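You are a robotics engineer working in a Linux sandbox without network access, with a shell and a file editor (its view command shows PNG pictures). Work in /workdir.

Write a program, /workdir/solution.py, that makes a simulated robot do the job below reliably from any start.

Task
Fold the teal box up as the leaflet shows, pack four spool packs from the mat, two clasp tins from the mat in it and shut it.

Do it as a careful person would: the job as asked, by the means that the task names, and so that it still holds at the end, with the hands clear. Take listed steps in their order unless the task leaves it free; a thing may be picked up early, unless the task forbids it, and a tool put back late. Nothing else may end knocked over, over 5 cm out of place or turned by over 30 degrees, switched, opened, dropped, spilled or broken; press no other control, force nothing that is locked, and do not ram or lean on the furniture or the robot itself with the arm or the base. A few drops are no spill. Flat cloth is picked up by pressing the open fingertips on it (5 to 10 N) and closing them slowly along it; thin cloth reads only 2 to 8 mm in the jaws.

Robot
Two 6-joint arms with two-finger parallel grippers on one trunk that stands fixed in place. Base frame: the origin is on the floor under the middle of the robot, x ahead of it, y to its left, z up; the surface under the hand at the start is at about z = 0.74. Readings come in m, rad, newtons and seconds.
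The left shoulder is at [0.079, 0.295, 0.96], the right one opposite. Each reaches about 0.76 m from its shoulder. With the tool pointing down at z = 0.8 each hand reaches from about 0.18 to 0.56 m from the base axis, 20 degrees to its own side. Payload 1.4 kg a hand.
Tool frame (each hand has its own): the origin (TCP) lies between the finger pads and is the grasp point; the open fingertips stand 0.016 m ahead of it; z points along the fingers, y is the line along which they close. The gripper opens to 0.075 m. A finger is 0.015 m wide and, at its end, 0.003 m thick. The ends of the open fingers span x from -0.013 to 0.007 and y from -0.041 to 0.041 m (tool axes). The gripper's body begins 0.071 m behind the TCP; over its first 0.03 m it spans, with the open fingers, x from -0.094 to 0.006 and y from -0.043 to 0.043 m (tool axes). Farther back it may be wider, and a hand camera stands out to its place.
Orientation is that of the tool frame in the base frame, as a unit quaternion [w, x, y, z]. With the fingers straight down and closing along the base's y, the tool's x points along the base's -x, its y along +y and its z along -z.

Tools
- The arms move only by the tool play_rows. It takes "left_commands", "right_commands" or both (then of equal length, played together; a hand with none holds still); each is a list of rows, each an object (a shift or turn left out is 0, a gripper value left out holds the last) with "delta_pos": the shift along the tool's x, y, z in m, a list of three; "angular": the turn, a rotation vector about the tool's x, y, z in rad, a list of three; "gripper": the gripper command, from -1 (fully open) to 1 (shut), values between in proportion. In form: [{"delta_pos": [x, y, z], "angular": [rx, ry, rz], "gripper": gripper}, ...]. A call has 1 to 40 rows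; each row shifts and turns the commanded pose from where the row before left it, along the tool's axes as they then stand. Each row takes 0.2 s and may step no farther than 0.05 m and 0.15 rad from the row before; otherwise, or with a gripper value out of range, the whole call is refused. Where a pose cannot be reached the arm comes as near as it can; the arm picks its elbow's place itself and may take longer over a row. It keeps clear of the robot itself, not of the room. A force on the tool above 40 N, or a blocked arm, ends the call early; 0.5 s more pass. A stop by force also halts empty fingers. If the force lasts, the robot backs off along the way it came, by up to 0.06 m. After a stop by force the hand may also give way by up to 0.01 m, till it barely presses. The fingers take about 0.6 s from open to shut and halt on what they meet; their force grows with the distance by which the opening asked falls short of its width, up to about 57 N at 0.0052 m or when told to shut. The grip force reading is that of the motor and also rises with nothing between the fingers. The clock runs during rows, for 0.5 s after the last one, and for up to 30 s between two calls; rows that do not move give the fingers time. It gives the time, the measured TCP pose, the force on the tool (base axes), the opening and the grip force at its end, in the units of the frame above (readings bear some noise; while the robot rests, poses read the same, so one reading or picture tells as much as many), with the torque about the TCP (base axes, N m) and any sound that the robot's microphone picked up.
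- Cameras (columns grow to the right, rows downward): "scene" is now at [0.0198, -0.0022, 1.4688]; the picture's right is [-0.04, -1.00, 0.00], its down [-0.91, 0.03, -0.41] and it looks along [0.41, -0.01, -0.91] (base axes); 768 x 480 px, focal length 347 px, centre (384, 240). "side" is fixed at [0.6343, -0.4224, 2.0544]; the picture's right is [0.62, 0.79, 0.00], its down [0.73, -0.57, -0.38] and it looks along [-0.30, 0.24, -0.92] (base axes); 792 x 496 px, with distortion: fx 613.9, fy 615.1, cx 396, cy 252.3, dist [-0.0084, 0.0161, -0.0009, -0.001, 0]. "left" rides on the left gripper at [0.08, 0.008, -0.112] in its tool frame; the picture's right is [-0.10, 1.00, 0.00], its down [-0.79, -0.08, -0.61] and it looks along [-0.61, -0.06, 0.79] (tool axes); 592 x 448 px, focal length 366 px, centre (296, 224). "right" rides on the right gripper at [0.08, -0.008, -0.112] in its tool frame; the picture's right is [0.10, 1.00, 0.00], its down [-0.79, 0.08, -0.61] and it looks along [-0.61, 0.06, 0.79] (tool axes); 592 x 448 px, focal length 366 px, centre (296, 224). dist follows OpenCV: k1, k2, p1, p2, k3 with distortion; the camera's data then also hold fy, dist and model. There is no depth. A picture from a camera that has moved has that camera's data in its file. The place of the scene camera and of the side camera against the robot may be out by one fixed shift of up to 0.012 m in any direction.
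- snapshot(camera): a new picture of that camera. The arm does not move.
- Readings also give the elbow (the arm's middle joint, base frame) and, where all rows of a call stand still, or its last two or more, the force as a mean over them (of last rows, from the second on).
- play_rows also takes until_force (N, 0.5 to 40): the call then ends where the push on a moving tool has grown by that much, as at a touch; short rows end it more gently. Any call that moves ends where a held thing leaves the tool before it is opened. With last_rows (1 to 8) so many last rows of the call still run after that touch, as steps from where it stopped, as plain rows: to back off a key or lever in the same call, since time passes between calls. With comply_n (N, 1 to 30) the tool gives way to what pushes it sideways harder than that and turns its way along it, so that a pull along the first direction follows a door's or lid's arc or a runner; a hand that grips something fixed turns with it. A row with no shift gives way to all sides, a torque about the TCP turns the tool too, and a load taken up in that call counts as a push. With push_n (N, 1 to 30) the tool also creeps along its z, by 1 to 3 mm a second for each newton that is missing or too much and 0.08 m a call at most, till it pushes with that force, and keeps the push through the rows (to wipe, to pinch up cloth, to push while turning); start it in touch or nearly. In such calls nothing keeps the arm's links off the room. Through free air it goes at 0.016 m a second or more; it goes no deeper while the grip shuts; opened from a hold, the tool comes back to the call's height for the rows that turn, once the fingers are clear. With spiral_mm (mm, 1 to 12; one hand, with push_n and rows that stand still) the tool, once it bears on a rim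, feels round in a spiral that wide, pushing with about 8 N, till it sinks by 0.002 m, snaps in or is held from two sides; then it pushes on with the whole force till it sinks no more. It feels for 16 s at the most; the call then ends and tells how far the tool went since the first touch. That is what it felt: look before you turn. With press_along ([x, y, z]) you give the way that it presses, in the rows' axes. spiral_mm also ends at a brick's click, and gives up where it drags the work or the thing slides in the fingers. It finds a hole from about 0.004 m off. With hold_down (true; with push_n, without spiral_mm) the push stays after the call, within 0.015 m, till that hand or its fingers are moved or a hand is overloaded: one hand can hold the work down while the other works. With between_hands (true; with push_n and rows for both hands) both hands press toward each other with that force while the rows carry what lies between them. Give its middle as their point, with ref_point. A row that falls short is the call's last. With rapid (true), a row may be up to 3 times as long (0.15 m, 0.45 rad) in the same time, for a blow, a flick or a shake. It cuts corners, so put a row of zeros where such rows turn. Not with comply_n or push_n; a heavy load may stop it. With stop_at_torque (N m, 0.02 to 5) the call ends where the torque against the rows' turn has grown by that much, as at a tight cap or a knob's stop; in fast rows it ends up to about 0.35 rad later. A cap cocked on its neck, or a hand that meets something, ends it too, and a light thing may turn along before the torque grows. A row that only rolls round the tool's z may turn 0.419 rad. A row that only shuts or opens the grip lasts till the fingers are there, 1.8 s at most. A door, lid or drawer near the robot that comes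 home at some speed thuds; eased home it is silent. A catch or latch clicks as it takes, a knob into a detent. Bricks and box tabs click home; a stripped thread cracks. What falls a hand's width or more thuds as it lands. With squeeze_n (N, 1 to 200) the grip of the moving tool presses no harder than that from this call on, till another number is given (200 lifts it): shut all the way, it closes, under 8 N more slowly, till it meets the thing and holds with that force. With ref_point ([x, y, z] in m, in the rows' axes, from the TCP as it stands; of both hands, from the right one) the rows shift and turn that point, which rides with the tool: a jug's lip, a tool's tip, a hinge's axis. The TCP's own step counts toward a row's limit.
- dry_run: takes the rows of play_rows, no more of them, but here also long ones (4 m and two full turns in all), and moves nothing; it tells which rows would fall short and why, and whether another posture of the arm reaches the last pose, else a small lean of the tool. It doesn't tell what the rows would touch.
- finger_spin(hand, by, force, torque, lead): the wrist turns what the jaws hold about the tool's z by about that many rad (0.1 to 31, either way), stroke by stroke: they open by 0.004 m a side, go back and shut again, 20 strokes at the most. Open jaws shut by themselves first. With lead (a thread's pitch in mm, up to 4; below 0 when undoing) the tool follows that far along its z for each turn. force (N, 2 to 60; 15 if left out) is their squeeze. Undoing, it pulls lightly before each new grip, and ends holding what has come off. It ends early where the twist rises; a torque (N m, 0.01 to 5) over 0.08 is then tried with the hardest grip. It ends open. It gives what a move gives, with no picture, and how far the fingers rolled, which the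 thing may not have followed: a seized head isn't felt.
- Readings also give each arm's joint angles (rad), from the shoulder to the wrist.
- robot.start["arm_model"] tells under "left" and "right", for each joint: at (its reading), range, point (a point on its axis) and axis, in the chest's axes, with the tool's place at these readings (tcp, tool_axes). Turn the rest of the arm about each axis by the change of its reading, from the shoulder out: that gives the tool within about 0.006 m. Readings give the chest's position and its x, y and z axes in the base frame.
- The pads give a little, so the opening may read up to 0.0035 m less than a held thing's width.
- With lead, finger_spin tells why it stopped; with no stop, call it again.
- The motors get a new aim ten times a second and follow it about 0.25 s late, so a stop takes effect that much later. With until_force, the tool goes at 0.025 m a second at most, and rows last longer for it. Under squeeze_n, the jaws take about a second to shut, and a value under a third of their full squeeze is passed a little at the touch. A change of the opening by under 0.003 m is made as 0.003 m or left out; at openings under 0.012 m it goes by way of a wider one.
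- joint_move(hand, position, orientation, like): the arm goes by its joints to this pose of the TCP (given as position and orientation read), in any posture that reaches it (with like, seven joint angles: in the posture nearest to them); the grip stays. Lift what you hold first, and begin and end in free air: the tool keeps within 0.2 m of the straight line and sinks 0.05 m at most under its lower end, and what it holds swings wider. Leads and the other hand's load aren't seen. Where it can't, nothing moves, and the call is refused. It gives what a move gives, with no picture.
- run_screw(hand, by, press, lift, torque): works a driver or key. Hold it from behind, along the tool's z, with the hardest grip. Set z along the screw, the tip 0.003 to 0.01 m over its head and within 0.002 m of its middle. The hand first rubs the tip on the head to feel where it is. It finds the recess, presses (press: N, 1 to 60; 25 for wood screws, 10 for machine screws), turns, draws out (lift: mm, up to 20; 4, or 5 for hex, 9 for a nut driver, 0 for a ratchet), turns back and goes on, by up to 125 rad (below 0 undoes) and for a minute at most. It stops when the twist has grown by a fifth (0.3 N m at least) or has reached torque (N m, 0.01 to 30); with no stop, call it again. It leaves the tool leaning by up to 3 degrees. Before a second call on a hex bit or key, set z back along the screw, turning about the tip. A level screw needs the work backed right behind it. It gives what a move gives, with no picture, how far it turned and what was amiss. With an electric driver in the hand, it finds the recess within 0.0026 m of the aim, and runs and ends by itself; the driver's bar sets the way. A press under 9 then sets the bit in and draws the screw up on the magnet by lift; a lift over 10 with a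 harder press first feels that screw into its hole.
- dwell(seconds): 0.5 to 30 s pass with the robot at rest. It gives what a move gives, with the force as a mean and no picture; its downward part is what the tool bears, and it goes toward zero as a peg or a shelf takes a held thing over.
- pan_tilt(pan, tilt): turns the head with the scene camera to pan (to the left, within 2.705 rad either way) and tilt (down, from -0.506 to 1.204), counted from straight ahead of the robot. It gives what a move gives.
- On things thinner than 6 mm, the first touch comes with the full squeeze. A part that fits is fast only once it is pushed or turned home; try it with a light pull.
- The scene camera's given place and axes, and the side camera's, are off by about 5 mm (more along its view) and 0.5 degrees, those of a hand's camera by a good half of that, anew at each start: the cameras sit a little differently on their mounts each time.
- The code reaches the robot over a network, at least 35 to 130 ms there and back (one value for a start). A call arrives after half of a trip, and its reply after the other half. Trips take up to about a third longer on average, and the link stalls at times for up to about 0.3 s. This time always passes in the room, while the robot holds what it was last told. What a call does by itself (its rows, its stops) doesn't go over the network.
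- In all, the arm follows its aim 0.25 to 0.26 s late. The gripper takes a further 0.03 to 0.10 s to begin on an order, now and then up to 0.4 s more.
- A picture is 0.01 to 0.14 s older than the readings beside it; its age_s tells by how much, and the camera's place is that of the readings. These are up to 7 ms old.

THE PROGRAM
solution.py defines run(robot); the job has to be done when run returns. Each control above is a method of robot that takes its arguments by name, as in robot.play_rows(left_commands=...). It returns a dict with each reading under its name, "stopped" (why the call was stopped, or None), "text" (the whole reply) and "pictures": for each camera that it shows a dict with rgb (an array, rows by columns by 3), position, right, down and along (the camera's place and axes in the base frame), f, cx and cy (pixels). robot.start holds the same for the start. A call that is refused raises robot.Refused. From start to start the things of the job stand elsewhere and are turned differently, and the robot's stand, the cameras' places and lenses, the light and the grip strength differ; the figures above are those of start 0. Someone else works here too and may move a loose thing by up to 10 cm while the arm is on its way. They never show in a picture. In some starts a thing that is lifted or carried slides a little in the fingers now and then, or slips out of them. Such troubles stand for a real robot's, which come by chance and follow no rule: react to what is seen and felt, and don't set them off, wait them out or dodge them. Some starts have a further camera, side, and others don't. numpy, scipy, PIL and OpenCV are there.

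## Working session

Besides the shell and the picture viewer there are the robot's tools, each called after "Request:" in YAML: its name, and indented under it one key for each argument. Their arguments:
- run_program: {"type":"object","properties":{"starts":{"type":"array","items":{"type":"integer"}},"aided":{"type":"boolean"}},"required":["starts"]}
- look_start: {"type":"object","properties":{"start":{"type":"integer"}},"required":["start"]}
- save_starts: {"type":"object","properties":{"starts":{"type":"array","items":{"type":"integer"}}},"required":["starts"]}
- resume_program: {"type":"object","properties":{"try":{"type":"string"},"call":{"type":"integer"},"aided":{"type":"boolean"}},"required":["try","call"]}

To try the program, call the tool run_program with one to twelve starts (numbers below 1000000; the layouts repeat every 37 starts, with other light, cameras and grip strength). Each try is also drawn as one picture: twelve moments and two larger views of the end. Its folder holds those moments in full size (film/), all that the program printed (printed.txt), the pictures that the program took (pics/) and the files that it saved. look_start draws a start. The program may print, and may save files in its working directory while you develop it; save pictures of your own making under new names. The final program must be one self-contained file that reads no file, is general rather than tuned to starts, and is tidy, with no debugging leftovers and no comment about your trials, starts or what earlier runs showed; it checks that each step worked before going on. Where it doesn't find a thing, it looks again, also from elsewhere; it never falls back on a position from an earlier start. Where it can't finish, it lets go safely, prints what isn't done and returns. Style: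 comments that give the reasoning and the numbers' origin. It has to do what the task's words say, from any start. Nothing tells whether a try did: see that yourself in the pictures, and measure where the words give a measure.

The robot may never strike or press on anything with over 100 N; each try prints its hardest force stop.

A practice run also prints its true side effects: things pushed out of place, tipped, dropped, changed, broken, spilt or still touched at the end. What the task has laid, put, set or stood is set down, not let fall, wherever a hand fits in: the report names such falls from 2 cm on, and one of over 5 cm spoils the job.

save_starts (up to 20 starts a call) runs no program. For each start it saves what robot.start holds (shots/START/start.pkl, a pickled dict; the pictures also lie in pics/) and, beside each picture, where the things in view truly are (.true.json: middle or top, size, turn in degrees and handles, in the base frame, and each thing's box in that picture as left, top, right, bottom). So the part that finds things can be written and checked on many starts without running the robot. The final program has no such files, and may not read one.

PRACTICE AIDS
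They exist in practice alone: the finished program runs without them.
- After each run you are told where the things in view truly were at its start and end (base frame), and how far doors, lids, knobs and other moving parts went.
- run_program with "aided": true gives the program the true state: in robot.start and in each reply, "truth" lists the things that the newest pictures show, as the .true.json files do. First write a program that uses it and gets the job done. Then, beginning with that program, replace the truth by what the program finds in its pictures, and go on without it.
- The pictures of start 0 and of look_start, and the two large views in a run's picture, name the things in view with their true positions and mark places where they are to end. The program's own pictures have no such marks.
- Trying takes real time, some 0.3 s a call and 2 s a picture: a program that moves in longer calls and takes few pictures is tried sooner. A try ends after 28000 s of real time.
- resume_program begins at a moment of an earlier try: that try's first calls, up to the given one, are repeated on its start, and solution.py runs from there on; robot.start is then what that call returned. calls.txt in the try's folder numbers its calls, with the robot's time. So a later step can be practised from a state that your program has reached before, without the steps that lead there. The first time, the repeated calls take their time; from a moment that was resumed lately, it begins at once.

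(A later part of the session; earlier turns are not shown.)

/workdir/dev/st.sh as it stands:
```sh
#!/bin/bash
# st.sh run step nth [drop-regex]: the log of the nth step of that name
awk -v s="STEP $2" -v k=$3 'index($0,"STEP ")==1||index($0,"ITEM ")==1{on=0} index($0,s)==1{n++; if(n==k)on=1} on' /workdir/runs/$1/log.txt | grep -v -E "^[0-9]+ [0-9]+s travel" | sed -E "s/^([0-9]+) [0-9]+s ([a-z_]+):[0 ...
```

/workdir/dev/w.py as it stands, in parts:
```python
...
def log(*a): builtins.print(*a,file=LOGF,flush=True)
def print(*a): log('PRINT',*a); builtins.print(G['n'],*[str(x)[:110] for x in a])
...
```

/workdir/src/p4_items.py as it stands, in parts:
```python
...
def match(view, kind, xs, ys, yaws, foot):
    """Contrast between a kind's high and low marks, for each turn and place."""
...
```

```bash
cd /workdir; for s in 0 57 41; do echo "== $s"; grep -n "STAGE shut" -B4 runs/106_start$s/log.txt | cut -c1-220; W=170 dev/st.sh 106_start$s lid 1; done 2>&1 | head -90; cat dev/f14*
```

```text
== 0
774-931 2457s travel:1039<park:1047 L(-119 644 258) e(-0 2 -0) g50.2/0 F(6 4 3) 
775-933 LOOK [368 -167 -1] fW=93 nW=88 ffe=89 nfe=88 fbe=88 nbe=86 FW=88 wt=83 iw=97 BW=32 fl=62 fg=91 ng=87 | err [3 -0 1] fW=3 nW=-2 nfe=-2 fbe=2 FW=-2 wt=3 iw=-2 BW=-2 fl=2 | items 1 5 ov 0.94 8s/2718s
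776-   est [('c', 328, -128, 30)]
777-   true [('s', -37, -62, 3, 1, 0), ('s', 44, -60, 3, 1, 0), ('s', -33, -11, 3, 0, 0), ('s', 41, -11, 3, 0, 0), ('c', 42, 45, 3, -48, 0), ('c', -41, 36, 3, 28, 0)]
778:STAGE shut
STEP lid m=1.30 s=1.01 r+1,22/l-1,13 BW=89 lid=92 fl=87
937 pin L(-45 -5 41) e(-5 -1 -0) g0.0/40 F(0 -0 4) [375 -171 -1] FW=90 wt=80 iw=99 BW=34 fl=61 fg=91 ng=88
938 pin lag86/24 L(-44 -9 34) e(-4 -5 5) g0.0/40 F(-1 1 12) [375 -171 -1] FW=90 wt=80 iw=99 BW=34 fl=61 fg=91 ng=88
941 R(-11 -264 94) e(-1 -1 -1) g0.0/39 F(5 -6 -1) [375 -171 -1] FW=90 wt=80 iw=99 BW=34 fl=61 fg=91 ng=88
942 R(-16 -7 151) e(-6 4 -0) g0.0/38 F(-0 -2 5) [375 -171 -1] FW=90 wt=80 iw=99 BW=34 lid=41 fl=61 fg=91 ng=88
943 L(-38 147 89) e(2 -0 -0) g0.0/40 F(6 -6 -3) [375 -171 -1] FW=90 wt=80 iw=99 BW=34 lid=41 fl=61 fg=91 ng=88
944 R(-17 5 126) e(-7 4 -1) g0.0/38 F(-0 -1 4) [375 -171 -1] FW=90 wt=80 iw=99 BW=34 lid=53 fl=61 fg=91 ng=88
947 L(9 97 134) e(9 40 -6) g48.6/0 F(-7 18 -2) [376 -199 -8] FW=90 wt=80 iw=99 BW=90 lid=67 fl=19 fg=90 ng=88
948 L(-1 82 117) e(4 37 -14) g35.5/0 F(11 -7 2) [370 -211 -5] FW=90 wt=80 iw=99 BW=90 lid=69 fl=32 fg=90 ng=88
949 R(10 -89 59) e(20 3 23) g0.0/38 F(-1 -4 16) [380 -211 -4] FW=90 wt=80 iw=99 BW=88 lid=92 fl=-23 fg=88 ng=88
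950 L(-8 50 118) e(-3 5 -10) g33.0/0 F(8 -9 -1) R(11 -88 59) e(21 3 23) g0.0/38 F(-0 -6 16) [381 -211 -4] FW=90 wt=80 iw=99 BW=88 lid=92 fl=-23 fg=88 ng=88
951 L(-5 47 113) e(-4 -1 -7) g29.9/0 F(7 -7 -2) R(11 -86 59) e(21 5 24) g0.0/39 F(-1 -7 15) [381 -211 -4] FW=90 wt=80 iw=99 BW=89 lid=90 fl=-20 fg=88 ng=88
952 L(-2 51 110) e(-4 -5 1) g26.9/0 F(0 0 4) R(12 -85 60) e(22 6 24) g0.0/39 F(-2 -5 14) [381 -210 -4] FW=90 wt=80 iw=99 BW=90 lid=88 fl=-14 fg=88 ng=88
953 L(-2 54 99) e(-4 -8 6) g26.9/0 F(-0 -2 4) R(12 -85 60) e(22 6 24) g0.0/38 F(-2 -5 13) [381 -210 -4] FW=90 wt=80 iw=99 BW=90 lid=88 fl=-13 fg=88 ng=88
954 L(0 59 88) e(-3 -9 9) g26.9/0 F(-1 -1 3) R(12 -85 60) e(22 6 24) g0.0/39 F(-2 -4 13) [382 -210 -4] FW=90 wt=80 iw=99 BW=90 lid=88 fl=-13 fg=88 ng=88
955 L(1 62 79) e(-3 -12 8) g23.8/0 F(-1 1 -4) R(13 -85 60) e(23 6 25) g0.0/38 F(-1 -4 13) [382 -210 -4] FW=90 wt=80 iw=99 BW=90 lid=88 fl=-10 fg=88 ng=88
956 L(-0 95 65) e(-3 3 -5) g47.2/0 F(-8 9 -0) R(13 -84 60) e(23 7 24) g0.0/39 F(-0 -4 14) [382 -210 -4] FW=90 wt=80 iw=99 BW=90 lid=88 fl=-2 fg=88 ng=88
957 L(2 92 59) e(-2 5 -7) g47.2/0 F(-7 10 0) R(13 -84 60) e(23 7 24) g0.0/38 F(-1 -6 13) [382 -210 -4] FW=90 wt=80 iw=99 BW=90 lid=88 fl=-2 fg=88 ng=88
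958 L(1 92 54) e(-2 6 -4) g47.2/0 F(1 1 4) R(13 -84 60) e(23 7 24) g0.0/39 F(-1 -6 15) [382 -209 -4] FW=90 wt=80 iw=99 BW=90 lid=88 fl=7 fg=88 ng=88
959 L(1 92 50) e(-2 8 -3) g47.2/0 F(1 2 7) R(14 -84 60) e(24 7 24) g0.0/38 F(-1 -6 15) [382 -209 -4] FW=90 wt=80 iw=99 BW=90 lid=88 fl=14 fg=88 ng=88
960 L(1 91 47) e(-2 9 -6) g47.2/1 F(-5 8 7) R(14 -84 60) e(24 7 24) g0.0/39 F(-1 -6 15) [382 -209 -4] FW=90 wt=80 iw=99 BW=91 lid=87 fl=22 fg=88 ng=88
961 L(1 90 47) e(-2 9 -7) g47.2/1 F(-4 7 6) [383 -209 -4] FW=90 wt=80 iw=99 BW=90 lid=87 fl=25 fg=88 ng=88
962 L(5 84 91) e(3 3 -3) g47.2/0 F(0 1 -5) [383 -209 -4] FW=90 wt=80 iw=99 BW=90 lid=88 fl=2 fg=88 ng=88
963 R(-10 -118 122) e(0 7 2) g0.0/38 F(0 2 -6) [375 -226 -5] FW=90 wt=80 iw=99 BW=87 lid=82 fg=88 ng=88
968 LOOK [370 -212 -6] FW=97 wt=83 iw=97 BW=21 lid=78 fl=-7 fg=53 ng=101 | err [4 10 0] FW=7 wt=2 iw=-2 BW=-28 lid=28 fl=-8 fg=-35 ng=13 
   est []
   true [('s', -38, -60, 3, -1, 0), ('s', 43, -58, 3, 1, 0), ('s', -36, -5, 3, -1, 0), ('s', 41, -10, 3, 0, 0), ('c', 42, 48, 3, -49, 0), ('c', -42, 41, 3, 28, 0)]
== 57
736-887 2386s travel:1039<park:1047 R(-216 -287 259) e(-0 -0 -1) g50.2/0 F(1 -0 -4) 
737-889 LOOK [435 -207 0] fW=93 nW=87 ffe=89 nfe=90 fbe=91 nbe=90 FW=88 wt=83 iw=97 BW=33 lid=2 fl=57 fg=84 ng=86 | err [1 -2 -0] fW=3 nW=-3 fbe=2 nbe=4 FW=-2 BW=-3 lid=2 fl=2 ng=-2 | items 1 5 ov 0.95 7s/2688s
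738-   est [('c', 395, -170, 146)]
739-   true [('s', -37, -62, 3, -1, 0), ('s', 43, -60, 3, 0, 0), ('s', -39, -13, 3, 0, 0), ('s', 42, -13, 3, -1, 0), ('c', 43, 38, 3, -49, 0), ('c', -38, 36, 3, -31, 0)]
740:STAGE shut
STEP lid m=2.11 s=1.15 r+1,22/l-1,13 BW=89 lid=92 fl=87
902 pin L(-46 -5 40) e(-6 -2 -1) g0.0/45 F(1 -0 4) [425 -120 0] FW=90 wt=82 iw=97 BW=35 fl=55 fg=84 ng=88
903 pin lag79/22 L(-41 -9 34) e(-1 -6 5) g0.0/45 F(-2 1 12) [425 -120 0] FW=90 wt=82 iw=97 BW=35 fl=55 fg=84 ng=88
906 R(-10 -258 101) e(-0 2 -0) g0.0/46 F(7 -5 -1) [425 -120 0] FW=90 wt=82 iw=97 BW=35 fl=55 fg=84 ng=88
907 R(-15 -7 155) e(-5 4 3) g0.0/45 F(0 -4 9) [425 -120 0] FW=90 wt=82 iw=97 BW=35 lid=40 fl=55 fg=84 ng=88
908 L(-37 147 89) e(3 1 -0) g0.0/45 F(6 -3 -3) [425 -118 0] FW=90 wt=82 iw=97 BW=35 lid=40 fl=55 fg=82 ng=88
909 R(-5 11 143) e(5 10 16) g0.0/45 F(1 -3 10) [434 -93 -1] FW=90 wt=82 iw=97 BW=35 lid=40 fl=55 fg=82 ng=88
912 L(-0 76 158) e(-0 20 17) g48.9/0 F(-13 15 3) [434 -93 -1] FW=90 wt=82 iw=97 BW=90 lid=40 fl=-54 fg=82 ng=88
913 L(0 74 130) e(0 26 11) g35.6/0 F(8 -2 6) [434 -93 -1] FW=90 wt=82 iw=97 BW=90 lid=40 fl=-53 fg=81 ng=88
914 R(-12 -91 36) e(-2 1 1) g0.0/46 F(-5 -2 4) [434 -93 -1] FW=90 wt=82 iw=97 BW=68 lid=25 fl=-53 fg=81 ng=88
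915 L(-4 50 101) e(-4 4 -10) g32.9/0 F(9 -7 -0) R(-11 -90 37) e(-1 2 2) g0.0/46 F(-5 -3 3) [434 -93 -1] FW=90 wt=82 iw=97 BW=70 lid=25 fl=-53 fg=81 ng=88
916 L(-3 47 104) e(-5 -2 -6) g30.0/0 F(9 -5 -2) R(-10 -87 37) e(-0 4 2) g0.0/45 F(-4 -2 3) [434 -93 -1] FW=90 wt=82 iw=97 BW=71 lid=25 fl=-53 fg=81 ng=88
917 L(-2 50 104) e(-5 -5 0) g27.0/0 F(-0 0 3) R(-9 -85 38) e(1 6 2) g0.0/45 F(-6 -3 3) [434 -93 -1] FW=90 wt=82 iw=97 BW=72 lid=25 fl=-53 fg=81 ng=88
918 L(0 57 94) e(-4 -6 3) g27.0/0 F(1 -0 4) R(-9 -85 38) e(1 6 2) g0.0/45 F(-5 -2 3) [434 -93 -1] FW=90 wt=82 iw=97 BW=72 lid=25 fl=-53 fg=81 ng=88
919 L(-1 58 86) e(-5 -10 6) g27.0/0 F(1 -0 4) R(-9 -84 38) e(1 7 2) g0.0/45 F(-5 -2 3) [434 -93 -1] FW=90 wt=82 iw=97 BW=72 lid=25 fl=-53 fg=81 ng=88
920 L(-0 62 76) e(-5 -11 4) g24.0/0 F(-0 0 -5) R(-9 -84 38) e(1 7 2) g0.0/45 F(-7 -2 4) [434 -93 -1] FW=90 wt=82 iw=97 BW=72 lid=25 fl=-53 fg=81 ng=88
921 L(2 94 68) e(-3 3 -5) g47.0/0 F(-9 7 1) R(-9 -84 38) e(1 7 2) g0.0/45 F(-6 -2 3) [434 -93 -1] FW=90 wt=82 iw=97 BW=72 lid=25 fl=-53 fg=81 ng=88
922 L(-0 91 62) e(-4 5 -5) g47.0/0 F(-5 5 1) R(-9 -84 38) e(1 8 2) g0.0/46 F(-5 -3 4) [434 -93 -1] FW=90 wt=82 iw=97 BW=72 lid=25 fl=-53 fg=81 ng=88
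923 L(1 92 61) e(-3 6 2) g47.0/0 F(4 -1 9) R(-9 -84 38) e(1 8 2) g0.0/46 F(-6 -2 2) [434 -93 -1] FW=90 wt=82 iw=97 BW=72 lid=25 fl=-53 fg=81 ng=88
924 L(0 92 59) e(-3 9 7) g47.0/0 F(-0 1 13) R(-9 -83 38) e(1 8 2) g0.0/45 F(-4 -1 3) [434 -93 -1] FW=90 wt=82 iw=97 BW=72 lid=25 fl=-53 fg=81 ng=88
925 L(0 92 58) e(-3 11 8) g47.0/0 F(-6 7 14) R(-9 -83 38) e(1 8 3) g0.0/46 F(-5 -2 2) [434 -93 -1] FW=90 wt=82 iw=97 BW=72 lid=25 fl=-53 fg=81 ng=88
926 L(1 92 58) e(-3 10 8) g47.0/0 F(-7 6 14) [435 -93 -1] FW=90 wt=82 iw=97 BW=72 lid=25 fl=-53 fg=81 ng=88
927 L(6 84 87) e(2 3 -3) g47.0/0 F(0 0 -5) [435 -94 -1] FW=90 wt=82 iw=97 BW=73 lid=25 fl=-53 fg=81 ng=88
928 R(-9 -127 118) e(1 -2 -2) g0.0/45 F(1 1 -5) [435 -94 -1] FW=90 wt=82 iw=97 BW=73 lid=24 fl=-5 fg=81 ng=88
933 LOOK [429 -89 1] FW=96 wt=83 iw=97 BW=15 lid=51 fl=-17 fg=77 ng=88 | err [3 0 2] FW=6 BW=-29 lid=32 fl=-14 fg=-4 
   est []
   true [('s', -38, -57, 3, -1, 0), ('s', 42, -59, 3, -1, 0), ('s', -43, -10, 3, -1, 0), ('s', 41, -14, 3, -1, 0), ('c', 42, 38, 3, -50, 0), ('c', -39, 34, 3, -31, 0)]
== 41
737-891 2356s travel:1039<park:1047 R(-156 -241 259) e(0 2 1) g50.2/0 F(-2 8 -5) 
738-893 LOOK [342 -219 13] fW=94 nW=85 ffe=88 nfe=91 fbe=86 nbe=90 FW=93 wt=83 iw=97 BW=22 lid=13 fl=54 fg=80 ng=87 | err [3 -1 -0] fW=4 nW=-4 ffe=-2 nfe=2 nbe=6 FW=3 wt=3 iw=-2 BW=-13 lid=13 fl=-2 fg=-2 ng=-3 | items 1 
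739-   est [('c', 291, -185, 139)]
740-   true [('s', -41, -61, 3, -1, 0), ('s', 40, -61, 3, -1, 0), ('s', -45, -11, 3, 0, 0), ('s', 48, -16, 3, -1, 0), ('c', 43, 31, 3, 70, 0), ('c', -39, 41, 3, -48, 0)]
741:STAGE shut
STEP lid m=1.76 s=1.11 r+1,22/l-1,13 BW=89 lid=92 fl=87
906 pin L(-45 -7 42) e(-5 -4 1) g0.0/42 F(1 -1 4) [398 -144 0] FW=90 wt=80 iw=99 BW=36 fl=56 fg=83 ng=90
907 pin lag86/24 L(-46 -12 35) e(-6 -8 6) g0.0/42 F(1 -1 12) [398 -144 0] FW=90 wt=80 iw=99 BW=36 fl=56 fg=83 ng=90
910 R(-10 -257 105) e(0 0 0) g0.0/44 F(6 -7 -1) [398 -144 0] FW=90 wt=80 iw=99 BW=36 fl=56 fg=83 ng=90
911 R(-14 -8 152) e(-4 3 1) g0.0/44 F(-0 -3 5) [398 -144 0] FW=90 wt=80 iw=99 BW=36 lid=39 fl=56 fg=83 ng=90
912 L(-40 147 86) e(-0 1 -3) g0.0/43 F(5 -5 -4) [398 -144 0] FW=90 wt=80 iw=99 BW=36 lid=40 fl=56 fg=83 ng=90
913 R(-6 7 140) e(4 6 13) g0.0/44 F(-1 -4 9) [404 -123 -3] FW=90 wt=80 iw=99 BW=90 lid=40 fl=56 fg=82 ng=90
916 L(4 77 157) e(4 20 17) g48.6/0 F(-7 16 2) [405 -121 -3] FW=90 wt=80 iw=99 BW=90 lid=40 fl=-54 fg=81 ng=90
917 L(3 72 133) e(5 25 13) g35.2/0 F(7 -2 8) [405 -121 -3] FW=90 wt=80 iw=99 BW=90 lid=40 fl=-54 fg=80 ng=90
918 R(-11 -94 37) e(-1 -2 2) g0.0/45 F(-0 -2 4) [405 -121 -3] FW=90 wt=80 iw=99 BW=68 lid=25 fl=-54 fg=80 ng=90
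919 L(-6 49 100) e(-3 4 -9) g32.8/0 F(8 -10 -0) R(-10 -92 37) e(-0 -1 1) g0.0/44 F(1 -2 3) [405 -121 -3] FW=90 wt=80 iw=99 BW=69 lid=25 fl=-54 fg=80 ng=90
920 L(-4 46 104) e(-4 -3 -6) g29.7/0 F(7 -7 -2) R(-10 -90 37) e(-0 1 1) g0.0/44 F(-0 -2 4) [405 -121 -3] FW=90 wt=80 iw=99 BW=69 lid=25 fl=-54 fg=80 ng=90
921 L(1 53 103) e(-1 -3 -0) g26.8/0 F(1 -0 3) R(-9 -87 37) e(1 4 2) g0.0/44 F(1 -2 4) [405 -121 -3] FW=90 wt=80 iw=99 BW=70 lid=25 fl=-54 fg=80 ng=90
922 L(-2 55 95) e(-4 -7 4) g26.8/0 F(-1 -1 4) R(-9 -87 37) e(1 4 2) g0.0/45 F(0 -2 4) [405 -121 -3] FW=90 wt=80 iw=99 BW=71 lid=25 fl=-54 fg=80 ng=90
923 L(-2 59 89) e(-4 -9 10) g26.8/0 F(-0 -1 4) R(-9 -87 37) e(1 4 2) g0.0/45 F(-0 -2 4) [405 -121 -3] FW=90 wt=80 iw=99 BW=71 lid=25 fl=-54 fg=80 ng=90
924 L(-0 63 80) e(-4 -9 9) g23.8/0 F(-3 4 -1) R(-10 -87 37) e(0 4 1) g0.0/44 F(1 -2 3) [405 -121 -3] FW=90 wt=80 iw=99 BW=71 lid=25 fl=-54 fg=80 ng=90
925 L(-2 94 65) e(-6 4 -4) g46.6/0 F(-8 9 1) R(-10 -86 37) e(0 5 2) g0.0/45 F(1 -2 4) [405 -121 -3] FW=90 wt=80 iw=99 BW=71 lid=25 fl=-54 fg=80 ng=90
926 L(0 92 58) e(-5 7 -7) g46.6/0 F(-5 8 1) R(-9 -86 37) e(1 5 2) g0.0/44 F(-2 -2 4) [405 -121 -3] FW=90 wt=80 iw=99 BW=71 lid=25 fl=-54 fg=80 ng=90
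def shut(b,B,K,u=0,lean=15):
    h='left'; A=b.L; C=Crease(B.p(u,0.0865,0),B.v,-B.u,0.06,lean); LH=np.array([-0.173,0.055]); dp=np.zeros(3)
    def at(al,ph,fi=1,fo=0,off=0,r=0.028,oo=0):
        c=LH+0.163*cs(al); I=c-0.016*cs(al)+(0.002+off)*cs(al+90); O=c+r*cs(al-ph)+(0.002+off+oo)*cs(al-ph+90); return two(C,I,O,fi*cs(al-90),fo*cs(al-ph-90))
    def go(t,tag,k=0.5,**kw):
        nonlocal dp
        b.go(left=(t[0]+dp,)+t[1:],**kw); e=t[0]-A.pose()[0]; dp=np.clip(dp+k*e,-0.012,0.012); tell2(b,C,tag+' e%s'%(e*1000).round().astype(int),h)
    t=at(32,68,0,0,0.012); b.jgo(left=(t[0]+UP*0.03+B.v*0.03,)+t[1:3]); sync(b,h); go(t,'near',v=0.008); go(at(31,70,0.7,0),'take',v=0.008)
    back=lambda O,t=-15,f=0:two(K,np.array(O)-cs(t)*0.0015,np.array(O)+cs(t)*0.0015,Fo=(-f,0))
    p,R=b.R.goal[:2]; b.go(right=[(p+UP*0.025-B.v*0.02,R),back((0.03,0.09)),back((0.02,0.035)),back((0.006,0.035))]); tell2(b,K,'backstop','right'); B=true_frame(b)
    for al,ph,fo,r in((29,85,1.5,0.028),(26,100,3,0.028),(22,108,4,0.028),(18,108,4,0.028),(14,106,4,0.025),(11,102,3,0.02)):
        go(at(al,ph,1,fo,r=r),'tuck%d,%d'%(al,ph),right=back((0.005,0.035),f=fo*0.7),v=0.006,gv=0.005)
    I=LH+0.147*cs(10)+[0,0.002]; go(two(C,I,I+0.05*cs(-13),(0,-1.5)),'free',right=back((0.005,0.035),f=2),v=0.006,gv=0.005)
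    for al,f in((6,2),(2,3),(0,5),(0,8)):
        I=LH+0.147*cs(al)+[0,0.002]; go(two(C,I,I+0.05*cs(-13),(0,-f)),'press%d'%al,k=0.3,right=back((0.005,0.035),f=3),v=0.006,gv=0.008); print(b.last.get('heard'))
    b.go(left=[b.L.goal[:2]+(b.L.gap,b.L.wr)]*15); b.snap('scene'); b.snap('left'); b.snap('right')
    p,R=b.L.goal; b.go(left=[(p,R),(p+UP*0.04,R)],v=0.004); tell2(b,C,'off',h); b.snap('left')
    b.go(right=[back((0.03,0.035)),back((0.04,0.12))],v=0.004); tell2(b,C,'off',h)
```

```bash
cd /workdir; for s in 0 13 40 41 57 68; do echo "== $s"; grep -E "^STEPS" runs/106_start$s/log.txt | cut -c1-400; n=$(grep "STAGE shut" -B4 runs/106_start$s/log.txt | grep LOOK | tail -1 | cut -d' ' -f1); echo $n; grep -E "^ *$n\b" runs/106_start$s/calls.txt | cut -c1-200;  grep "STAGE shut" -B4 runs/106_start$s/log.txt | grep LOOK | tail -1; done
```

```text
== 0
STEPS fW8 fW23 fW88 nW17 c nW30 nW83 nW88 c nbe93 nfe86 c ffe89 c fbe93 c wt16 wt19 c wt33 c FW56 FW56 FW56 c FW56 c FW56 FW56 c iw1 iw97 t ng1 ng4 ng4 ng10 ng23 c ng87 c fg18 c fg38 fg91 fl17 fg94 fl65 c BW32 ir ir ir il il ir ir il lid78 c lid67 lid11 c c c c
933
933 2476.6 s play_rows
933 LOOK [368 -167 -1] fW=93 nW=88 ffe=89 nfe=88 fbe=88 nbe=86 FW=88 wt=83 iw=97 BW=32 fl=62 fg=91 ng=87 | err [3 -0 1] fW=3 nW=-2 nfe=-2 fbe=2 FW=-2 wt=3 iw=-2 BW=-2 fl=2 | items 1 5 ov 0.94 8s/2718s
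== 13
STEPS nW18 nW64 c nW88 c fW3 fW4 fW5 c fW10 fW26 fW87 c nbe90 nfe91 c ffe90 c fbe91 c wt35 c FW38 c iw97 c ng8 ng8 c ng21 c fg7 fg24 fg88 c c ng84 ng88 c fl8 fg92 fl21 fg93 fl66 c BW30 il ir il ir il il il ir il lid62
750
750 1990.2 s play_rows
750 LOOK [415 -141 8] fW=91 nW=90 ffe=89 nfe=92 fbe=91 nbe=92 FW=89 wt=83 iw=97 BW=30 lid=4 fl=60 fg=91 ng=91 | err [1 -1 0] fW=2 nfe=3 fbe=2 nbe=2 BW=-4 lid=5 | items 1 5 ov 0.96 6s/2160s
== 40
STEPS fW9 fW24 fW87 nW1 nW1 c nW1 nW4 nW4 c nW8 nW22 nW67 c nW84 c nbe89 nfe90 c fbe90 ffe89 c wt35 FW49 FW50 c FW53 FW52 c iw-4 FW52 iw4 iw97 t t ng17 fg11 fg23 ng32 fg19 c ng85 fg91 ng87 c fl10 fl21 fg93 fl66 BW32 ir il ir il il ir il il ir ir il ir c lid84 c lid32 lid14 c c c c
953
953 2494.1 s snapshot
953 LOOK [368 -249 1] fW=92 nW=87 ffe=89 nfe=92 fbe=86 nbe=92 FW=89 wt=83 iw=97 BW=32 fl=62 fg=91 ng=88 | err [1 -1 0] fW=2 nfe=2 nbe=3 wt=3 iw=-2 BW=-2 lid=2 | items 1 5 ov 0.96 7s/2749s
== 41
STEPS nW2 fW5 fW5 d fW18 fW88 c nW2 nW20 c nW88 c nbe91 fbe91 nfe89 c ffe88 c wt29 c FW53 FW52 FW53 c c c FW52 c FW53 iw-8 c iw97 t ng8 ng25 c fg21 fg91 ng82 ng85 fl13 fg94 fl23 fl62 BW28 ir il il il il ir ir il il il ir c lid48 lid43 c lid45 lid41 lid36 lid56 c c lid36 lid37
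893
893 2368.1 s joint_move
893 LOOK [342 -219 13] fW=94 nW=85 ffe=88 nfe=91 fbe=86 nbe=90 FW=93 wt=83 iw=97 BW=22 lid=13 fl=54 fg=80 ng=87 | err [3 -1 -0] fW=4 nW=-4 ffe=-2 nfe=2 nbe=6 FW=3 wt=3 iw=-2 BW=-13 lid=13 fl=-2 fg=-2 ng=-3 | items 1 5 ov 0.93 8s/2629s
== 57
STEPS d nW7 nW19 nW66 c fW8 fW24 fW88 nW81 nW88 c nbe91 nfe91 c fbe92 c ffe90 wt25 c FW53 FW53 FW53 FW53 c iw9 iw97 t c ng8 ng21 c fg9 fg23 fg90 c c ng90 c c ng82 ng84 c fl4 fg93 fl13 fl22 fl65 BW33 il ir il ir il ir il ir ir il ir c lid51 lid43 lid43 lid46 lid42 c lid46 c lid50 c lid50 lid51 c lid47
889
889 2396.7 s play_rows
889 LOOK [435 -207 0] fW=93 nW=87 ffe=89 nfe=90 fbe=91 nbe=90 FW=88 wt=83 iw=97 BW=33 lid=2 fl=57 fg=84 ng=86 | err [1 -2 -0] fW=3 nW=-3 fbe=2 nbe=4 FW=-2 BW=-3 lid=2 fl=2 ng=-2 | items 1 5 ov 0.95 7s/2688s
== 68
STEPS fW7 fW10 fW23 fW87 c nW8 nW22 nW66 nW83 nbe90 fbe91 c nfe90 c ffe90 wt-1 wt6 wt1 c wt35 c FW45 FW44 c FW47 iw97 t t c t ng1 ng6 ng10 ng27 fg6 fg22 fg90 c ng84 ng85 fl2 fg94 fl6 fl18 fl67 c BW28 ir ir ir ir ir ir ir ir ir ir ir ir ir ir ir ir ir ir il il ir ir il c lid106 lid39 lid23 lid24 c c c c
1072
1072 2737.8 s joint_move
1072 LOOK [329 -216 25] fW=93 nW=86 ffe=88 nfe=86 fbe=88 nbe=89 FW=92 wt=83 iw=97 BW=31 lid=3 fl=53 fg=85 ng=85 | err [3 -1 -0] fW=4 nW=-3 nfe=-4 nbe=4 FW=2 wt=3 iw=-2 BW=-5 lid=3 ng=-4 | items 1 5 ov 0.96 10s/2920s
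```

```bash
cd /workdir; for s in 13 0; do awk '/^[0-9]+ [0-9]+s /{t=$2; n=$1} /^STAGE/{print $2, n, t}' runs/106_start$s/log.txt | tr '\n' ';'; echo; done
python3 - <<'E'
import re,collections
for s in (13,):
    T=collections.Counter();N=collections.Counter(); last=0
    for l in open(f'/workdir/runs/106_start{s}/log.txt'):
        m=re.match(r'(\d+) (\d+)s (\w+):\d+<(\w+)',l)
        if m:
            k=m[3]+'<'+m[4] if m[3]=='travel' else m[3]; T[k]+=int(m[2])-last; N[k]+=1; last=int(m[2])
    print([(k,v,N[k]) for k,v in T.most_common(16)])
E
sed -n 700,730p runs/106_start13/calls.txt | tr '\n' ';'; tail -5 runs/106_start13/log.txt | cut -c1-200
```

```text
survey  ;calibrate 1 5s;raise_sides 72 171s;fold_ears 197 487s;lock_front 292 793s;crease_lid 401 1075s;raise_back 598 1586s;pack 624 1665s;shut 748 1981s;
survey  ;calibrate 1 5s;raise_sides 72 166s;fold_ears 157 403s;lock_front 252 719s;crease_lid 626 1639s;raise_back 786 2052s;pack 812 2140s;shut 931 2457s;
[('travel<come', 406, 58), ('travel<park', 358, 69), ('stroke', 219, 63), ('carry', 182, 48), ('travel<calibrate', 147, 32), ('overbend', 116, 18), ('lift', 93, 23), ('land', 74, 28), ('lower', 73, 34), ('travel<move_item', 72, 9), ('move_item', 71, 17), ('let_go', 46, 12), ('erect', 43, 15), ('squeeze_home', 36, 13), ('pin', 35, 12), ('set_down', 32, 16)]
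700 1857.6 s play_rows;701 1858.9 s play_rows;702 1860.9 s play_rows;703 1862.1 s play_rows;704 1865.3 s play_rows;705 1872.7 s play_rows;706 1873.5 s joint_move;707 1873.5 s snapshot;708 1881.2 s play_rows;709 1881.9 s joint_move;710 1882.0 s snapshot;711 1883.6 s play_rows;712 1885.8 s play_rows;713 1888.6 s play_rows;714 1893.4 s play_rows;715 1894.8 s play_rows;716 1896.7 s play_rows;717 1897.9 s play_rows;718 1901.1 s play_rows;719 1908.5 s play_rows;720 1909.3 s joint_move;721 1909.4 s snapshot;722 1918.1 s play_rows;723 1918.9 s joint_move;724 1919.0 s snapshot;725 1920.8 s play_rows;726 1922.8 s play_rows;727 1925.7 s play_rows;728 1930.3 s play_rows;729 1931.7 s play_rows;730 1933.9 s play_rows;790 2084s back_off:1062<perform:2163 R(-86 4 131) e(-12 4 -39) g66.2/0 F(-4 -2 -4) [457 -271 13] fW=89 nW=91 ffe=90 nfe=90 fbe=90 nbe=90 FW=90 wt=82 iw=97 BW=59 lid=61 fl=13 fg=90 ng=89
791 2086s back_off:1062<perform:2163 R(-83 7 181) e(-8 7 -48) g66.2/0 F(-12 -4 -3) [457 -271 13] fW=89 nW=91 ffe=90 nfe=90 fbe=90 nbe=90 FW=90 wt=82 iw=97 BW=53 lid=57 fl=12 fg=90 ng=89
792 2091s travel:1039<park:1047 R(-208 -203 240) e(13 8 -19) g66.2/0 F(6 -2 3) 
PRINT Not done: the box is not to be seen.
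STEPS nW18 nW64 c nW88 c fW3 fW4 fW5 c fW10 fW26 fW87 c nbe90 nfe91 c ffe90 c fbe91 c wt35 c FW38 c iw97 c ng8 ng8 c ng21 c fg7 fg24 fg88 c c ng84 ng88 c fl8 fg92 fl21 fg93 fl66 c BW30 il ir il ir il 
```

```bash
cd /workdir; for s in 13 40 68; do echo "== $s"; W=150 dev/st.sh 106_start$s lid 1 "fW|nW|ffe|nfe|fbe|nbe|FW|wt|iw" | head -13; done 2>&1
```

```text
== 13
STEP lid m=2.29 s=0.85 r+1,22/l-1,25 BW=89 lid=92 fl=87
754 pin L(-46 -6 42) e(-6 -3 1) g0.0/43 F(1 -0 4) [425 -152 7] BW=34 fl=59 fg=91 ng=90
755 pin lag92/26 L(-45 -9 34) e(-5 -6 5) g0.0/43 F(1 0 10) [425 -152 7] BW=34 fl=59 fg=91 ng=90
758 R(-11 -261 103) e(-1 -1 2) g0.0/40 F(5 -5 -0) [425 -152 7] BW=34 fl=59 fg=91 ng=90
759 R(-18 -4 150) e(-8 8 -1) g0.0/41 F(1 -2 5) [425 -152 7] BW=34 lid=42 fl=59 fg=91 ng=90
760 L(-39 148 87) e(1 1 -2) g0.0/43 F(3 -5 -4) [425 -151 7] BW=34 lid=42 fl=55 fg=91 ng=90
761 R(-17 7 125) e(-7 6 -2) g0.0/41 F(0 -2 5) [425 -151 7] BW=34 lid=54 fl=55 fg=91 ng=90
764 L(4 77 138) e(4 21 -3) g49.2/0 F(-5 14 -0) [433 -197 0] BW=90 lid=70 fl=-16 fg=91 ng=90
765 L(-1 69 120) e(1 22 -9) g35.8/0 F(7 -10 0) [432 -208 1] BW=90 lid=72 fl=6 fg=91 ng=90
766 R(-0 -93 59) e(10 -1 24) g0.0/40 F(2 -5 10) [458 -318 7] BW=90 lid=92 fl=-20 fg=91 ng=90
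767 L(-5 50 114) e(-4 5 -11) g33.1/0 F(6 -9 -1) R(-0 -93 59) e(10 -2 24) g0.0/41 F(2 -6 9) [458 -318 7] BW=90 lid=92 fl=-20 fg=91 ng=90
768 L(-5 46 113) e(-6 -2 -6) g30.0/0 F(5 -7 -3) R(0 -93 59) e(10 -2 24) g0.0/41 F(1 -6 10) [458 -318 7] BW=90 lid=92 fl=-20 fg=91 ng=90
769 L(-2 49 112) e(-6 -7 4) g26.9/0 F(-1 -1 4) R(4 -87 60) e(14 4 25) g0.0/41 F(1 -4 8) [458 -312 6] BW=90 lid=92 fl=-13 fg=91 ng=90
== 40
STEP lid m=2.47 s=1.15 r+1,22/l-1,13 BW=89 lid=92 fl=87
966 pin L(-45 -5 41) e(-5 -2 -0) g0.0/40 F(1 0 4) [390 -146 0] BW=34 fl=61 fg=90 ng=89
967 pin lag82/23 L(-42 -7 34) e(-2 -4 5) g0.0/39 F(-1 1 11) [390 -146 0] BW=34 fl=61 fg=90 ng=89
970 R(-8 -265 94) e(2 -2 -1) g0.0/36 F(6 -6 -1) [390 -146 0] BW=34 fl=61 fg=90 ng=89
971 R(-16 -6 151) e(-6 5 0) g0.0/36 F(-0 -3 4) [390 -146 0] BW=34 lid=40 fl=61 fg=90 ng=89
972 L(-39 147 89) e(1 0 0) g0.0/39 F(6 -4 -3) [390 -146 0] BW=34 lid=41 fl=61 fg=90 ng=89
973 R(-15 5 127) e(-5 5 0) g0.0/36 F(0 -3 4) [390 -146 0] BW=34 lid=53 fl=61 fg=90 ng=89
976 L(6 94 135) e(6 38 -5) g48.8/0 F(-8 15 -1) [389 -177 -6] BW=90 lid=68 fl=12 fg=90 ng=89
977 L(-0 81 116) e(2 36 -14) g35.4/0 F(10 -6 1) [385 -189 -4] BW=90 lid=70 fl=27 fg=90 ng=89
978    ! stopped in row 17 (right hand): the force on the tool passed its limit at 40 N (the readings are from after the stop); the commanded pose is 
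978 R(-0 -91 61) e(0 0 0) g0.0/0 F(-1 1 1) [387 -198 -4] BW=90 lid=88 fl=-7 fg=89 ng=89
PRINT lid: stopped in row 17 (right hand): the force on the tool passed its limit at 40 N (the readings are from after the stop); the commanded pose i
979 back_off L(-4 56 122) e(0 0 -0) g65.5/0 F(-1 1 -2) [387 -198 -4] BW=90 lid=88 fl=-6 fg=89 ng=89
== 68
STEP lid m=2.41 s=1.14 r+1,22/l-1,13 BW=89 lid=92 fl=87
1085 pin L(-45 -6 43) e(-5 -2 2) g0.0/42 F(-0 -1 4) [388 -149 1] BW=36 fl=54 fg=85 ng=89
1086 pin lag84/24 L(-46 -9 34) e(-6 -6 5) g0.0/41 F(1 -0 10) [388 -149 1] BW=36 fl=54 fg=85 ng=89
1089 R(-11 -256 105) e(-1 2 0) g0.0/44 F(5 -7 -1) [388 -150 1] BW=36 fl=54 fg=85 ng=89
1090 R(-17 -6 152) e(-7 5 1) g0.0/44 F(-1 -2 6) [388 -150 1] BW=36 lid=40 fl=54 fg=85 ng=89
1091 L(-39 147 89) e(1 0 -0) g0.0/42 F(5 -4 -4) [388 -150 1] BW=36 lid=40 fl=54 fg=85 ng=89
1092 R(-17 6 125) e(-7 5 -1) g0.0/44 F(0 -2 5) [388 -150 1] BW=36 lid=53 fl=54 fg=87 ng=89
1095 L(6 77 141) e(6 20 1) g49.8/0 F(-8 14 -2) [388 -193 -7] BW=90 lid=69 fl=-16 fg=87 ng=89
1096 L(-2 68 121) e(1 20 -6) g35.5/0 F(10 -8 1) [384 -206 -5] BW=90 lid=71 fl=6 fg=87 ng=89
1097    ! None click, click
1097 R(7 -89 56) e(17 3 21) g0.0/44 F(-3 -6 17) [396 -200 -4] BW=88 lid=92 fl=-22 fg=88 ng=89
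1098 L(-5 48 116) e(-3 2 -7) g32.5/0 F(8 -8 -1) R(7 -88 56) e(17 3 21) g0.0/43 F(-3 -7 18) [396 -200 -4] BW=88 lid=91 fl=-22 fg=88 ng=89
1099 L(-3 48 111) e(-3 -2 -4) g29.5/0 F(8 -7 -2) R(6 -87 56) e(16 4 21) g0.0/44 F(-5 -5 16) [396 -200 -4] BW=88 lid=91 fl=-22 fg=88 ng=89
```

```bash
cd /workdir; ls runs/096* -d; ls runs/096*/ | head; cat runs/096*/printed.txt | cut -c1-200 | tail -32
```

```text
runs/096_start9
calls.txt
film
film.png
pics
printed.txt
solution.py
state501.pkl
state503.pkl
state504.pkl
state505.pkl
503 near e[-1  0 -2] I-56,147 O-4,138 /0 H14 N-4 gap46 [400 -162 4] fw=90 iw=97 llw=88 l=56 lf=62 rlw=92 rs=89 wt=82
504 take e[ 5 -6  3] I-42,129 O-3,121 /0 H-10 N2 gap59 [399 -161 5] fw=90 iw=97 llw=88 l=61 lf=63 rlw=92 rs=89 wt=82
505 backstop I3,36 O6,35 /40 H2 N-3 gap126 [399 -161 5] bw=90 fw=90 iw=97 lbe=90 l=61 lf=63 rbe=90 wt=82
506 tuck29,85 e[ 5 -7 10] I-39,117 O-5,103 /0 H-7 N1 gap137 [399 -161 5] bw=88 fw=90 iw=97 lbe=90 l=68 lf=76 rbe=90 wt=82
507 tuck26,100 e[ 0 -1  4] I-41,117 O-15,96 /1 H-5 N-1 gap129 [399 -161 5] bw=86 fw=90 iw=97 lbe=89 l=70 lf=97 rbe=90 wt=82
508 tuck22,108 e[-2  6 -8] I-44,120 O-24,96 /1 H2 N5 gap130 [399 -161 5] bw=86 fw=90 iw=97 lbe=89 l=68 lf=112 rbe=90 wt=82
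509 tuck18,108 e[-2  8 -9] I-42,111 O-25,86 /1 H2 N6 gap132 [399 -161 5] bw=86 fw=90 iw=97 lbe=89 l=72 lf=115 rbe=90 wt=82
510 tuck14,106 e[ -3   7 -10] I-37,102 O-22,80 /3 H0 N5 gap136 [399 -161 5] bw=86 fw=90 iw=97 lbe=89 l=76 lf=117 rbe=90 wt=82
511 tuck11,102 e[-3  3  0] I-32,85 O-15,66 /3 H3 N-4 gap138 [399 -161 5] bw=87 fw=90 iw=97 lbe=89 l=82 lf=106 rbe=89 wt=82
512 free e[-1 -1  4] I-28,79 O21,66 /0 H9 N1 gap124 [398 -159 5] bw=88 fw=90 iw=97 lbe=90 l=84 lf=92 rbe=89 wt=82
513 press6 e[ 3 -7  9] I-20,63 O29,53 /0 H-0 N4 gap121 [398 -158 5] bw=89 fw=90 iw=97 lbe=90 l=89 lf=91 rbe=91 rlw=92 wt=82
None
514 press2 e[ 4 -7 10] I-19,52 O30,42 /0 H0 N4 gap117 [398 -158 5] bw=90 fw=90 iw=97 lbe=90 l=92 lf=88 rbe=92 rlw=92 wt=82
None
515 press0 e[ 4 -7  6] I-19,51 O30,41 /0 H10 N7 gap112 [398 -158 5] bw=90 fw=90 iw=97 lbe=90 l=92 lf=88 rbe=92 rlw=92 wt=82
None
516 press0 e[ 3 -6  5] I-20,51 O29,41 /0 H9 N8 gap112 [398 -158 5] bw=90 fw=90 iw=97 lbe=90 l=92 lf=88 rbe=92 rlw=92 wt=82
None
521 off I-25,96 O24,86 /0 H0 N-5 gap128 [398 -158 5] bw=90 fw=90 iw=97 ls=90 l=92 lf=88 rlw=92 rs=90 wt=82
523 off I-26,98 O23,88 /0 H-1 N-5 gap158 [398 -157 5] bw=88 fw=90 iw=97 ls=90 l=94 lf=86 rlw=92 rs=90 wt=82
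[398 -157 5] bw=88 l=94 rlw=92 rs=90
[398 -157 5] bw=88 l=94 rlw=92 rs=90
```

```bash
cd /workdir; for s in 0 9 13 40 41 43 44 57 59 63 66 68; do awk '/STAGE shut/{exit} {print}' runs/106_start$s/log.txt | awk -v s=$s '/^STEP /{st=$2" "$3} /^ITEM/{st="item"} /^[0-9]+ +! /{w=$0; getline n; split(n,a," "); sub(/^[0-9]+ +! /,"",w); if(w!~/^None/){gsub(/[0-9]+/,"",w); sub(/ m=.*/,"",st); sub(/:[0-9]+<.*/,"",a[3]); print a[3], substr(w,1,75)}} /^PRINT.*(reach|meet)/{w=$0; gsub(/[0-9.-]+/,"",w); print substr(w,1,110)}'; done | sed 's/stopped in row  //; s/(left hand)//; s/(right hand)//' | sort | uniq -c | sort -rn | head -30; for s in 9 43 44 59 63 66; do grep -E "^STEPS|Not done" runs/106_start$s/log.txt | cut -c1-330; done
```

```text
     16 squeeze_home : the held thing left the tool; the commanded po
     15 PRINT wall top: left hand out of reach, approached as far as the arm can: row  (row : the arm would meet the o
     13 PRINT spool pack: right hand out of reach, approached as far as the arm can: row  (row : the arm would meet th
      9 stopped : the arm was blocked (hand on the other arm); t
      9 lift : the force on the tool passed its limit at  N 
      8 squeeze_home : the force on the tool passed its limit at  N (
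      5 squeeze_home : the force on the tool passed its limit at  N 
      4 stroke : the held thing left the tool; the commanded po
      3 PRINT spool pack: left hand out of reach, approached as far as the arm can: row  (row : the arm would meet the
      2 stopped : the arm was blocked (hand on something outside
      2 erect : the held thing left the tool; the commanded p
      2 back_off : the held thing left the tool; the commanded po
      2 PRINT inner wall: left hand out of reach, approached as far as the arm can: row  (row : the arm would meet the
      1 stroke : the force on the tool passed its limit at  N (
      1 stroke : the arm was blocked (hand on the other arm); t
      1 stopped : the held thing left the tool; the commanded po
      1 prise : the force on the tool passed its limit at  N 
      1 move_item : the held thing left the tool; the commanded p
      1 joint_move : the arm was blocked (hand on the other arm); t
      1 PRINT inner wall: the left hand cannot reach [    ]
STEPS nW-0 d nW2 d nW18 nW66 c nW88 fW6 fW22 fW87 c nbe93 nfe89 ffe90 c fbe91 wt16 wt18 c FW53 FW52 FW52 FW52 c FW52 iw31 iw36
STEPS nW17 nW32 nW83 c fW6 fW18 fW87 nW86 fbe92 c nbe92 nfe87 ffe88 wt5 wt37 FW48 c
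PRINT Not done: the front wall is not locked.
STEPS nW8 nW22 nW61 c nW84 fW4 fW17 fW35 fW88 c nbe93 nfe86 c ffe89 c fbe92 c wt12 wt16 c wt12 c wt13 c wt14 wt19 c wt5 wt15 c wt16 wt16 c c c c
STEPS d nW9 nW21 nW66 c fW9 fW21 fW88 nW31 fW91 nW80 nW89 c nbe91 nfe90 ffe89 c fbe91 c wt33 c FW49 FW49 FW49 c FW50 FW49 c FW51 iw13 c
PRINT Not done: the wings and the flap are not folded.
STEPS d nW10 nW25 nW67 c c c c nW83 c fW5 fW23 fW88 c nbe94 nfe87 c ffe89 c fbe93 c wt36 c FW4 FW48 FW48 c iw97 ng1 ng5 ng5 c ng22 c ng91 c fg7 fg21 fg91 c c c c
PRINT Not done: the side walls are not up.
STEPS d d fW-1 fW-0 d fW-0 fW-0 d fW1 fW1 d fW4 fW5 fW6 d fW7
```

```bash
cd /workdir; grep -n "^STEP" runs/106_start63/log.txt | tail -32 | cut -c1-100 | awk '{printf "%s | ", $0} NR%2==0{print ""}'; n=$(grep -c "^STEP carry" runs/106_start63/log.txt); grep -n "STEP carry.*431 -365" runs/106_start63/log.txt | head -1 | cut -d: -f1 | while read l; do sed -n "$l,$((l+9))p" runs/106_start63/log.txt | cut -c1-130; done
```

```text
138:STEP far wall m=4.03 s=1.15 r-1,0 fW=89 ffe=-8 fbe=-8 | 148:STEP carry m=5.90 s=1.15 r+1,0 [416 -340 24]  | 
155:STEP near back ear m=1.84 s=1.06 r-1,0/l+1,0 nbe=90 | 167:STEP near front ear m=0.71 s=0.62 r-1,10/l+1,0 nfe=90 | 
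179:STEP carry m=6.41 s=1.15 r+1,0 [446 -340 8]  | 186:STEP far front ear m=0.97 s=0.83 r+1,0/l+1,0 ffe=90 | 
198:STEP carry m=2.33 s=1.15 r-1,0 [431 -290 -16]  | 205:STEP far back ear m=1.39 s=1.01 r+1,0/l+1,0 fbe=90 | 
218:STEP carry m=2.06 s=1.15 r+1,0 [431 -415 16]  | 225:STEP wall top m=1.80 s=1.12 r-1,20/l-1,0 wt=28 | 
241:STEP carry m=6.27 s=1.15 r+1,0 [461 -290 8]  | 248:STEP front wall m=1.28 s=0.84 l-1,20/r-1,12 FW=52 wt=56 iw=5 | 
270:STEP front wall m=1.23 s=0.93 l-1,20/r-1,12 FW=52 wt=56 iw=5 | 292:STEP front wall m=1.17 s=0.84 l-1,20/r-1,12 FW=52 wt=56 iw=5 | 
311:STEP carry m=3.91 s=1.15 r+1,0 [446 -190 8]  | 318:STEP inner wall m=0.37 s=0.27 l-1,30/r-1,24 FW=90 wt=83 iw=97 | 
346:STEP near wing m=1.11 s=0.81 r+1,30 ng=16 | 358:STEP near wing m=0.91 s=0.61 r+1,0 ng=17 | 
367:STEP near wing m=1.27 s=0.59 r+1,30 ng=21 | 379:STEP carry m=3.89 s=1.15 r+1,0 [371 -215 32]  | 
386:STEP near wing m=2.06 s=1.08 r+1,15 ng=21 | 395:STEP carry m=3.89 s=1.15 r+1,0 [371 -365 48]  | 
402:STEP near wing m=1.44 s=0.92 r+1,30 ng=89 | 411:STEP carry m=0.33 s=0.30 r-1,0 [416 -165 -24]  | 
418:STEP far wing m=3.64 s=0.85 r+1,-12 fg=16 | 427:STEP far wing m=3.76 s=0.95 r+1,-12 fg=23 | 
436:STEP far wing m=1.30 s=0.89 r-1,30 fg=89 | 445:STEP carry m=0.56 s=0.52 r-1,0 [371 -315 48]  | 
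452:STEP carry m=3.58 s=1.15 r+1,0 [401 -240 0]  | 459:STEP carry m=3.66 s=1.15 r+1,0 [371 -340 40]  | 
466:STEP carry m=3.58 s=1.15 r+1,0 [401 -240 0]  | 474:STEPS d nW10 nW25 nW67 c c c c nW83 c fW5 fW23 fW88 c nbe94 nfe87 c ffe89 c fbe93 c wt36 c FW4 F | 
STEP carry m=5.80 s=1.15 r+1,0 [431 -365 32] 
117 289s travel:1039<come:1207 R(-96 3 76) e(1 3 -1) g36.5/0 F(2 -1 2) 
120 294s carry:1872<perform:2159 R(-97 5 33) e(-0 5 -1) g9.5/21 F(-0 0 6) [519 -349 14] nW=55
121 296s carry:1873<perform:2159 R(-128 -7 44) e(18 2 10) g2.2/25 F(7 -4 3) [460 -345 30] nW=84
122 299s carry:1874<perform:2159 R(-143 -4 82) e(4 5 0) g30.7/0 F(1 1 -4) [461 -344 30] nW=65
123 302s travel:1039<park:1047 R(-262 -22 258) e(-2 0 -1) g30.7/0 F(2 0 -3) 
125 LOOK [454 -357 30] nW=67 nbe=-4 | err [-0 -0 0] nbe=-4 | items 6 0 ov 0.98 5s/350s
STEP carry m=5.95 s=1.15 r+1,0 [431 -365 32] 
126 308s travel:1039<come:1207 R(-96 2 77) e(1 2 0) g36.7/0 F(-1 -1 4) 
129 312s carry:1872<perform:2159 R(-89 3 37) e(7 3 3) g7.3/26 F(-1 -2 8) [487 -332 28] nW=61
```

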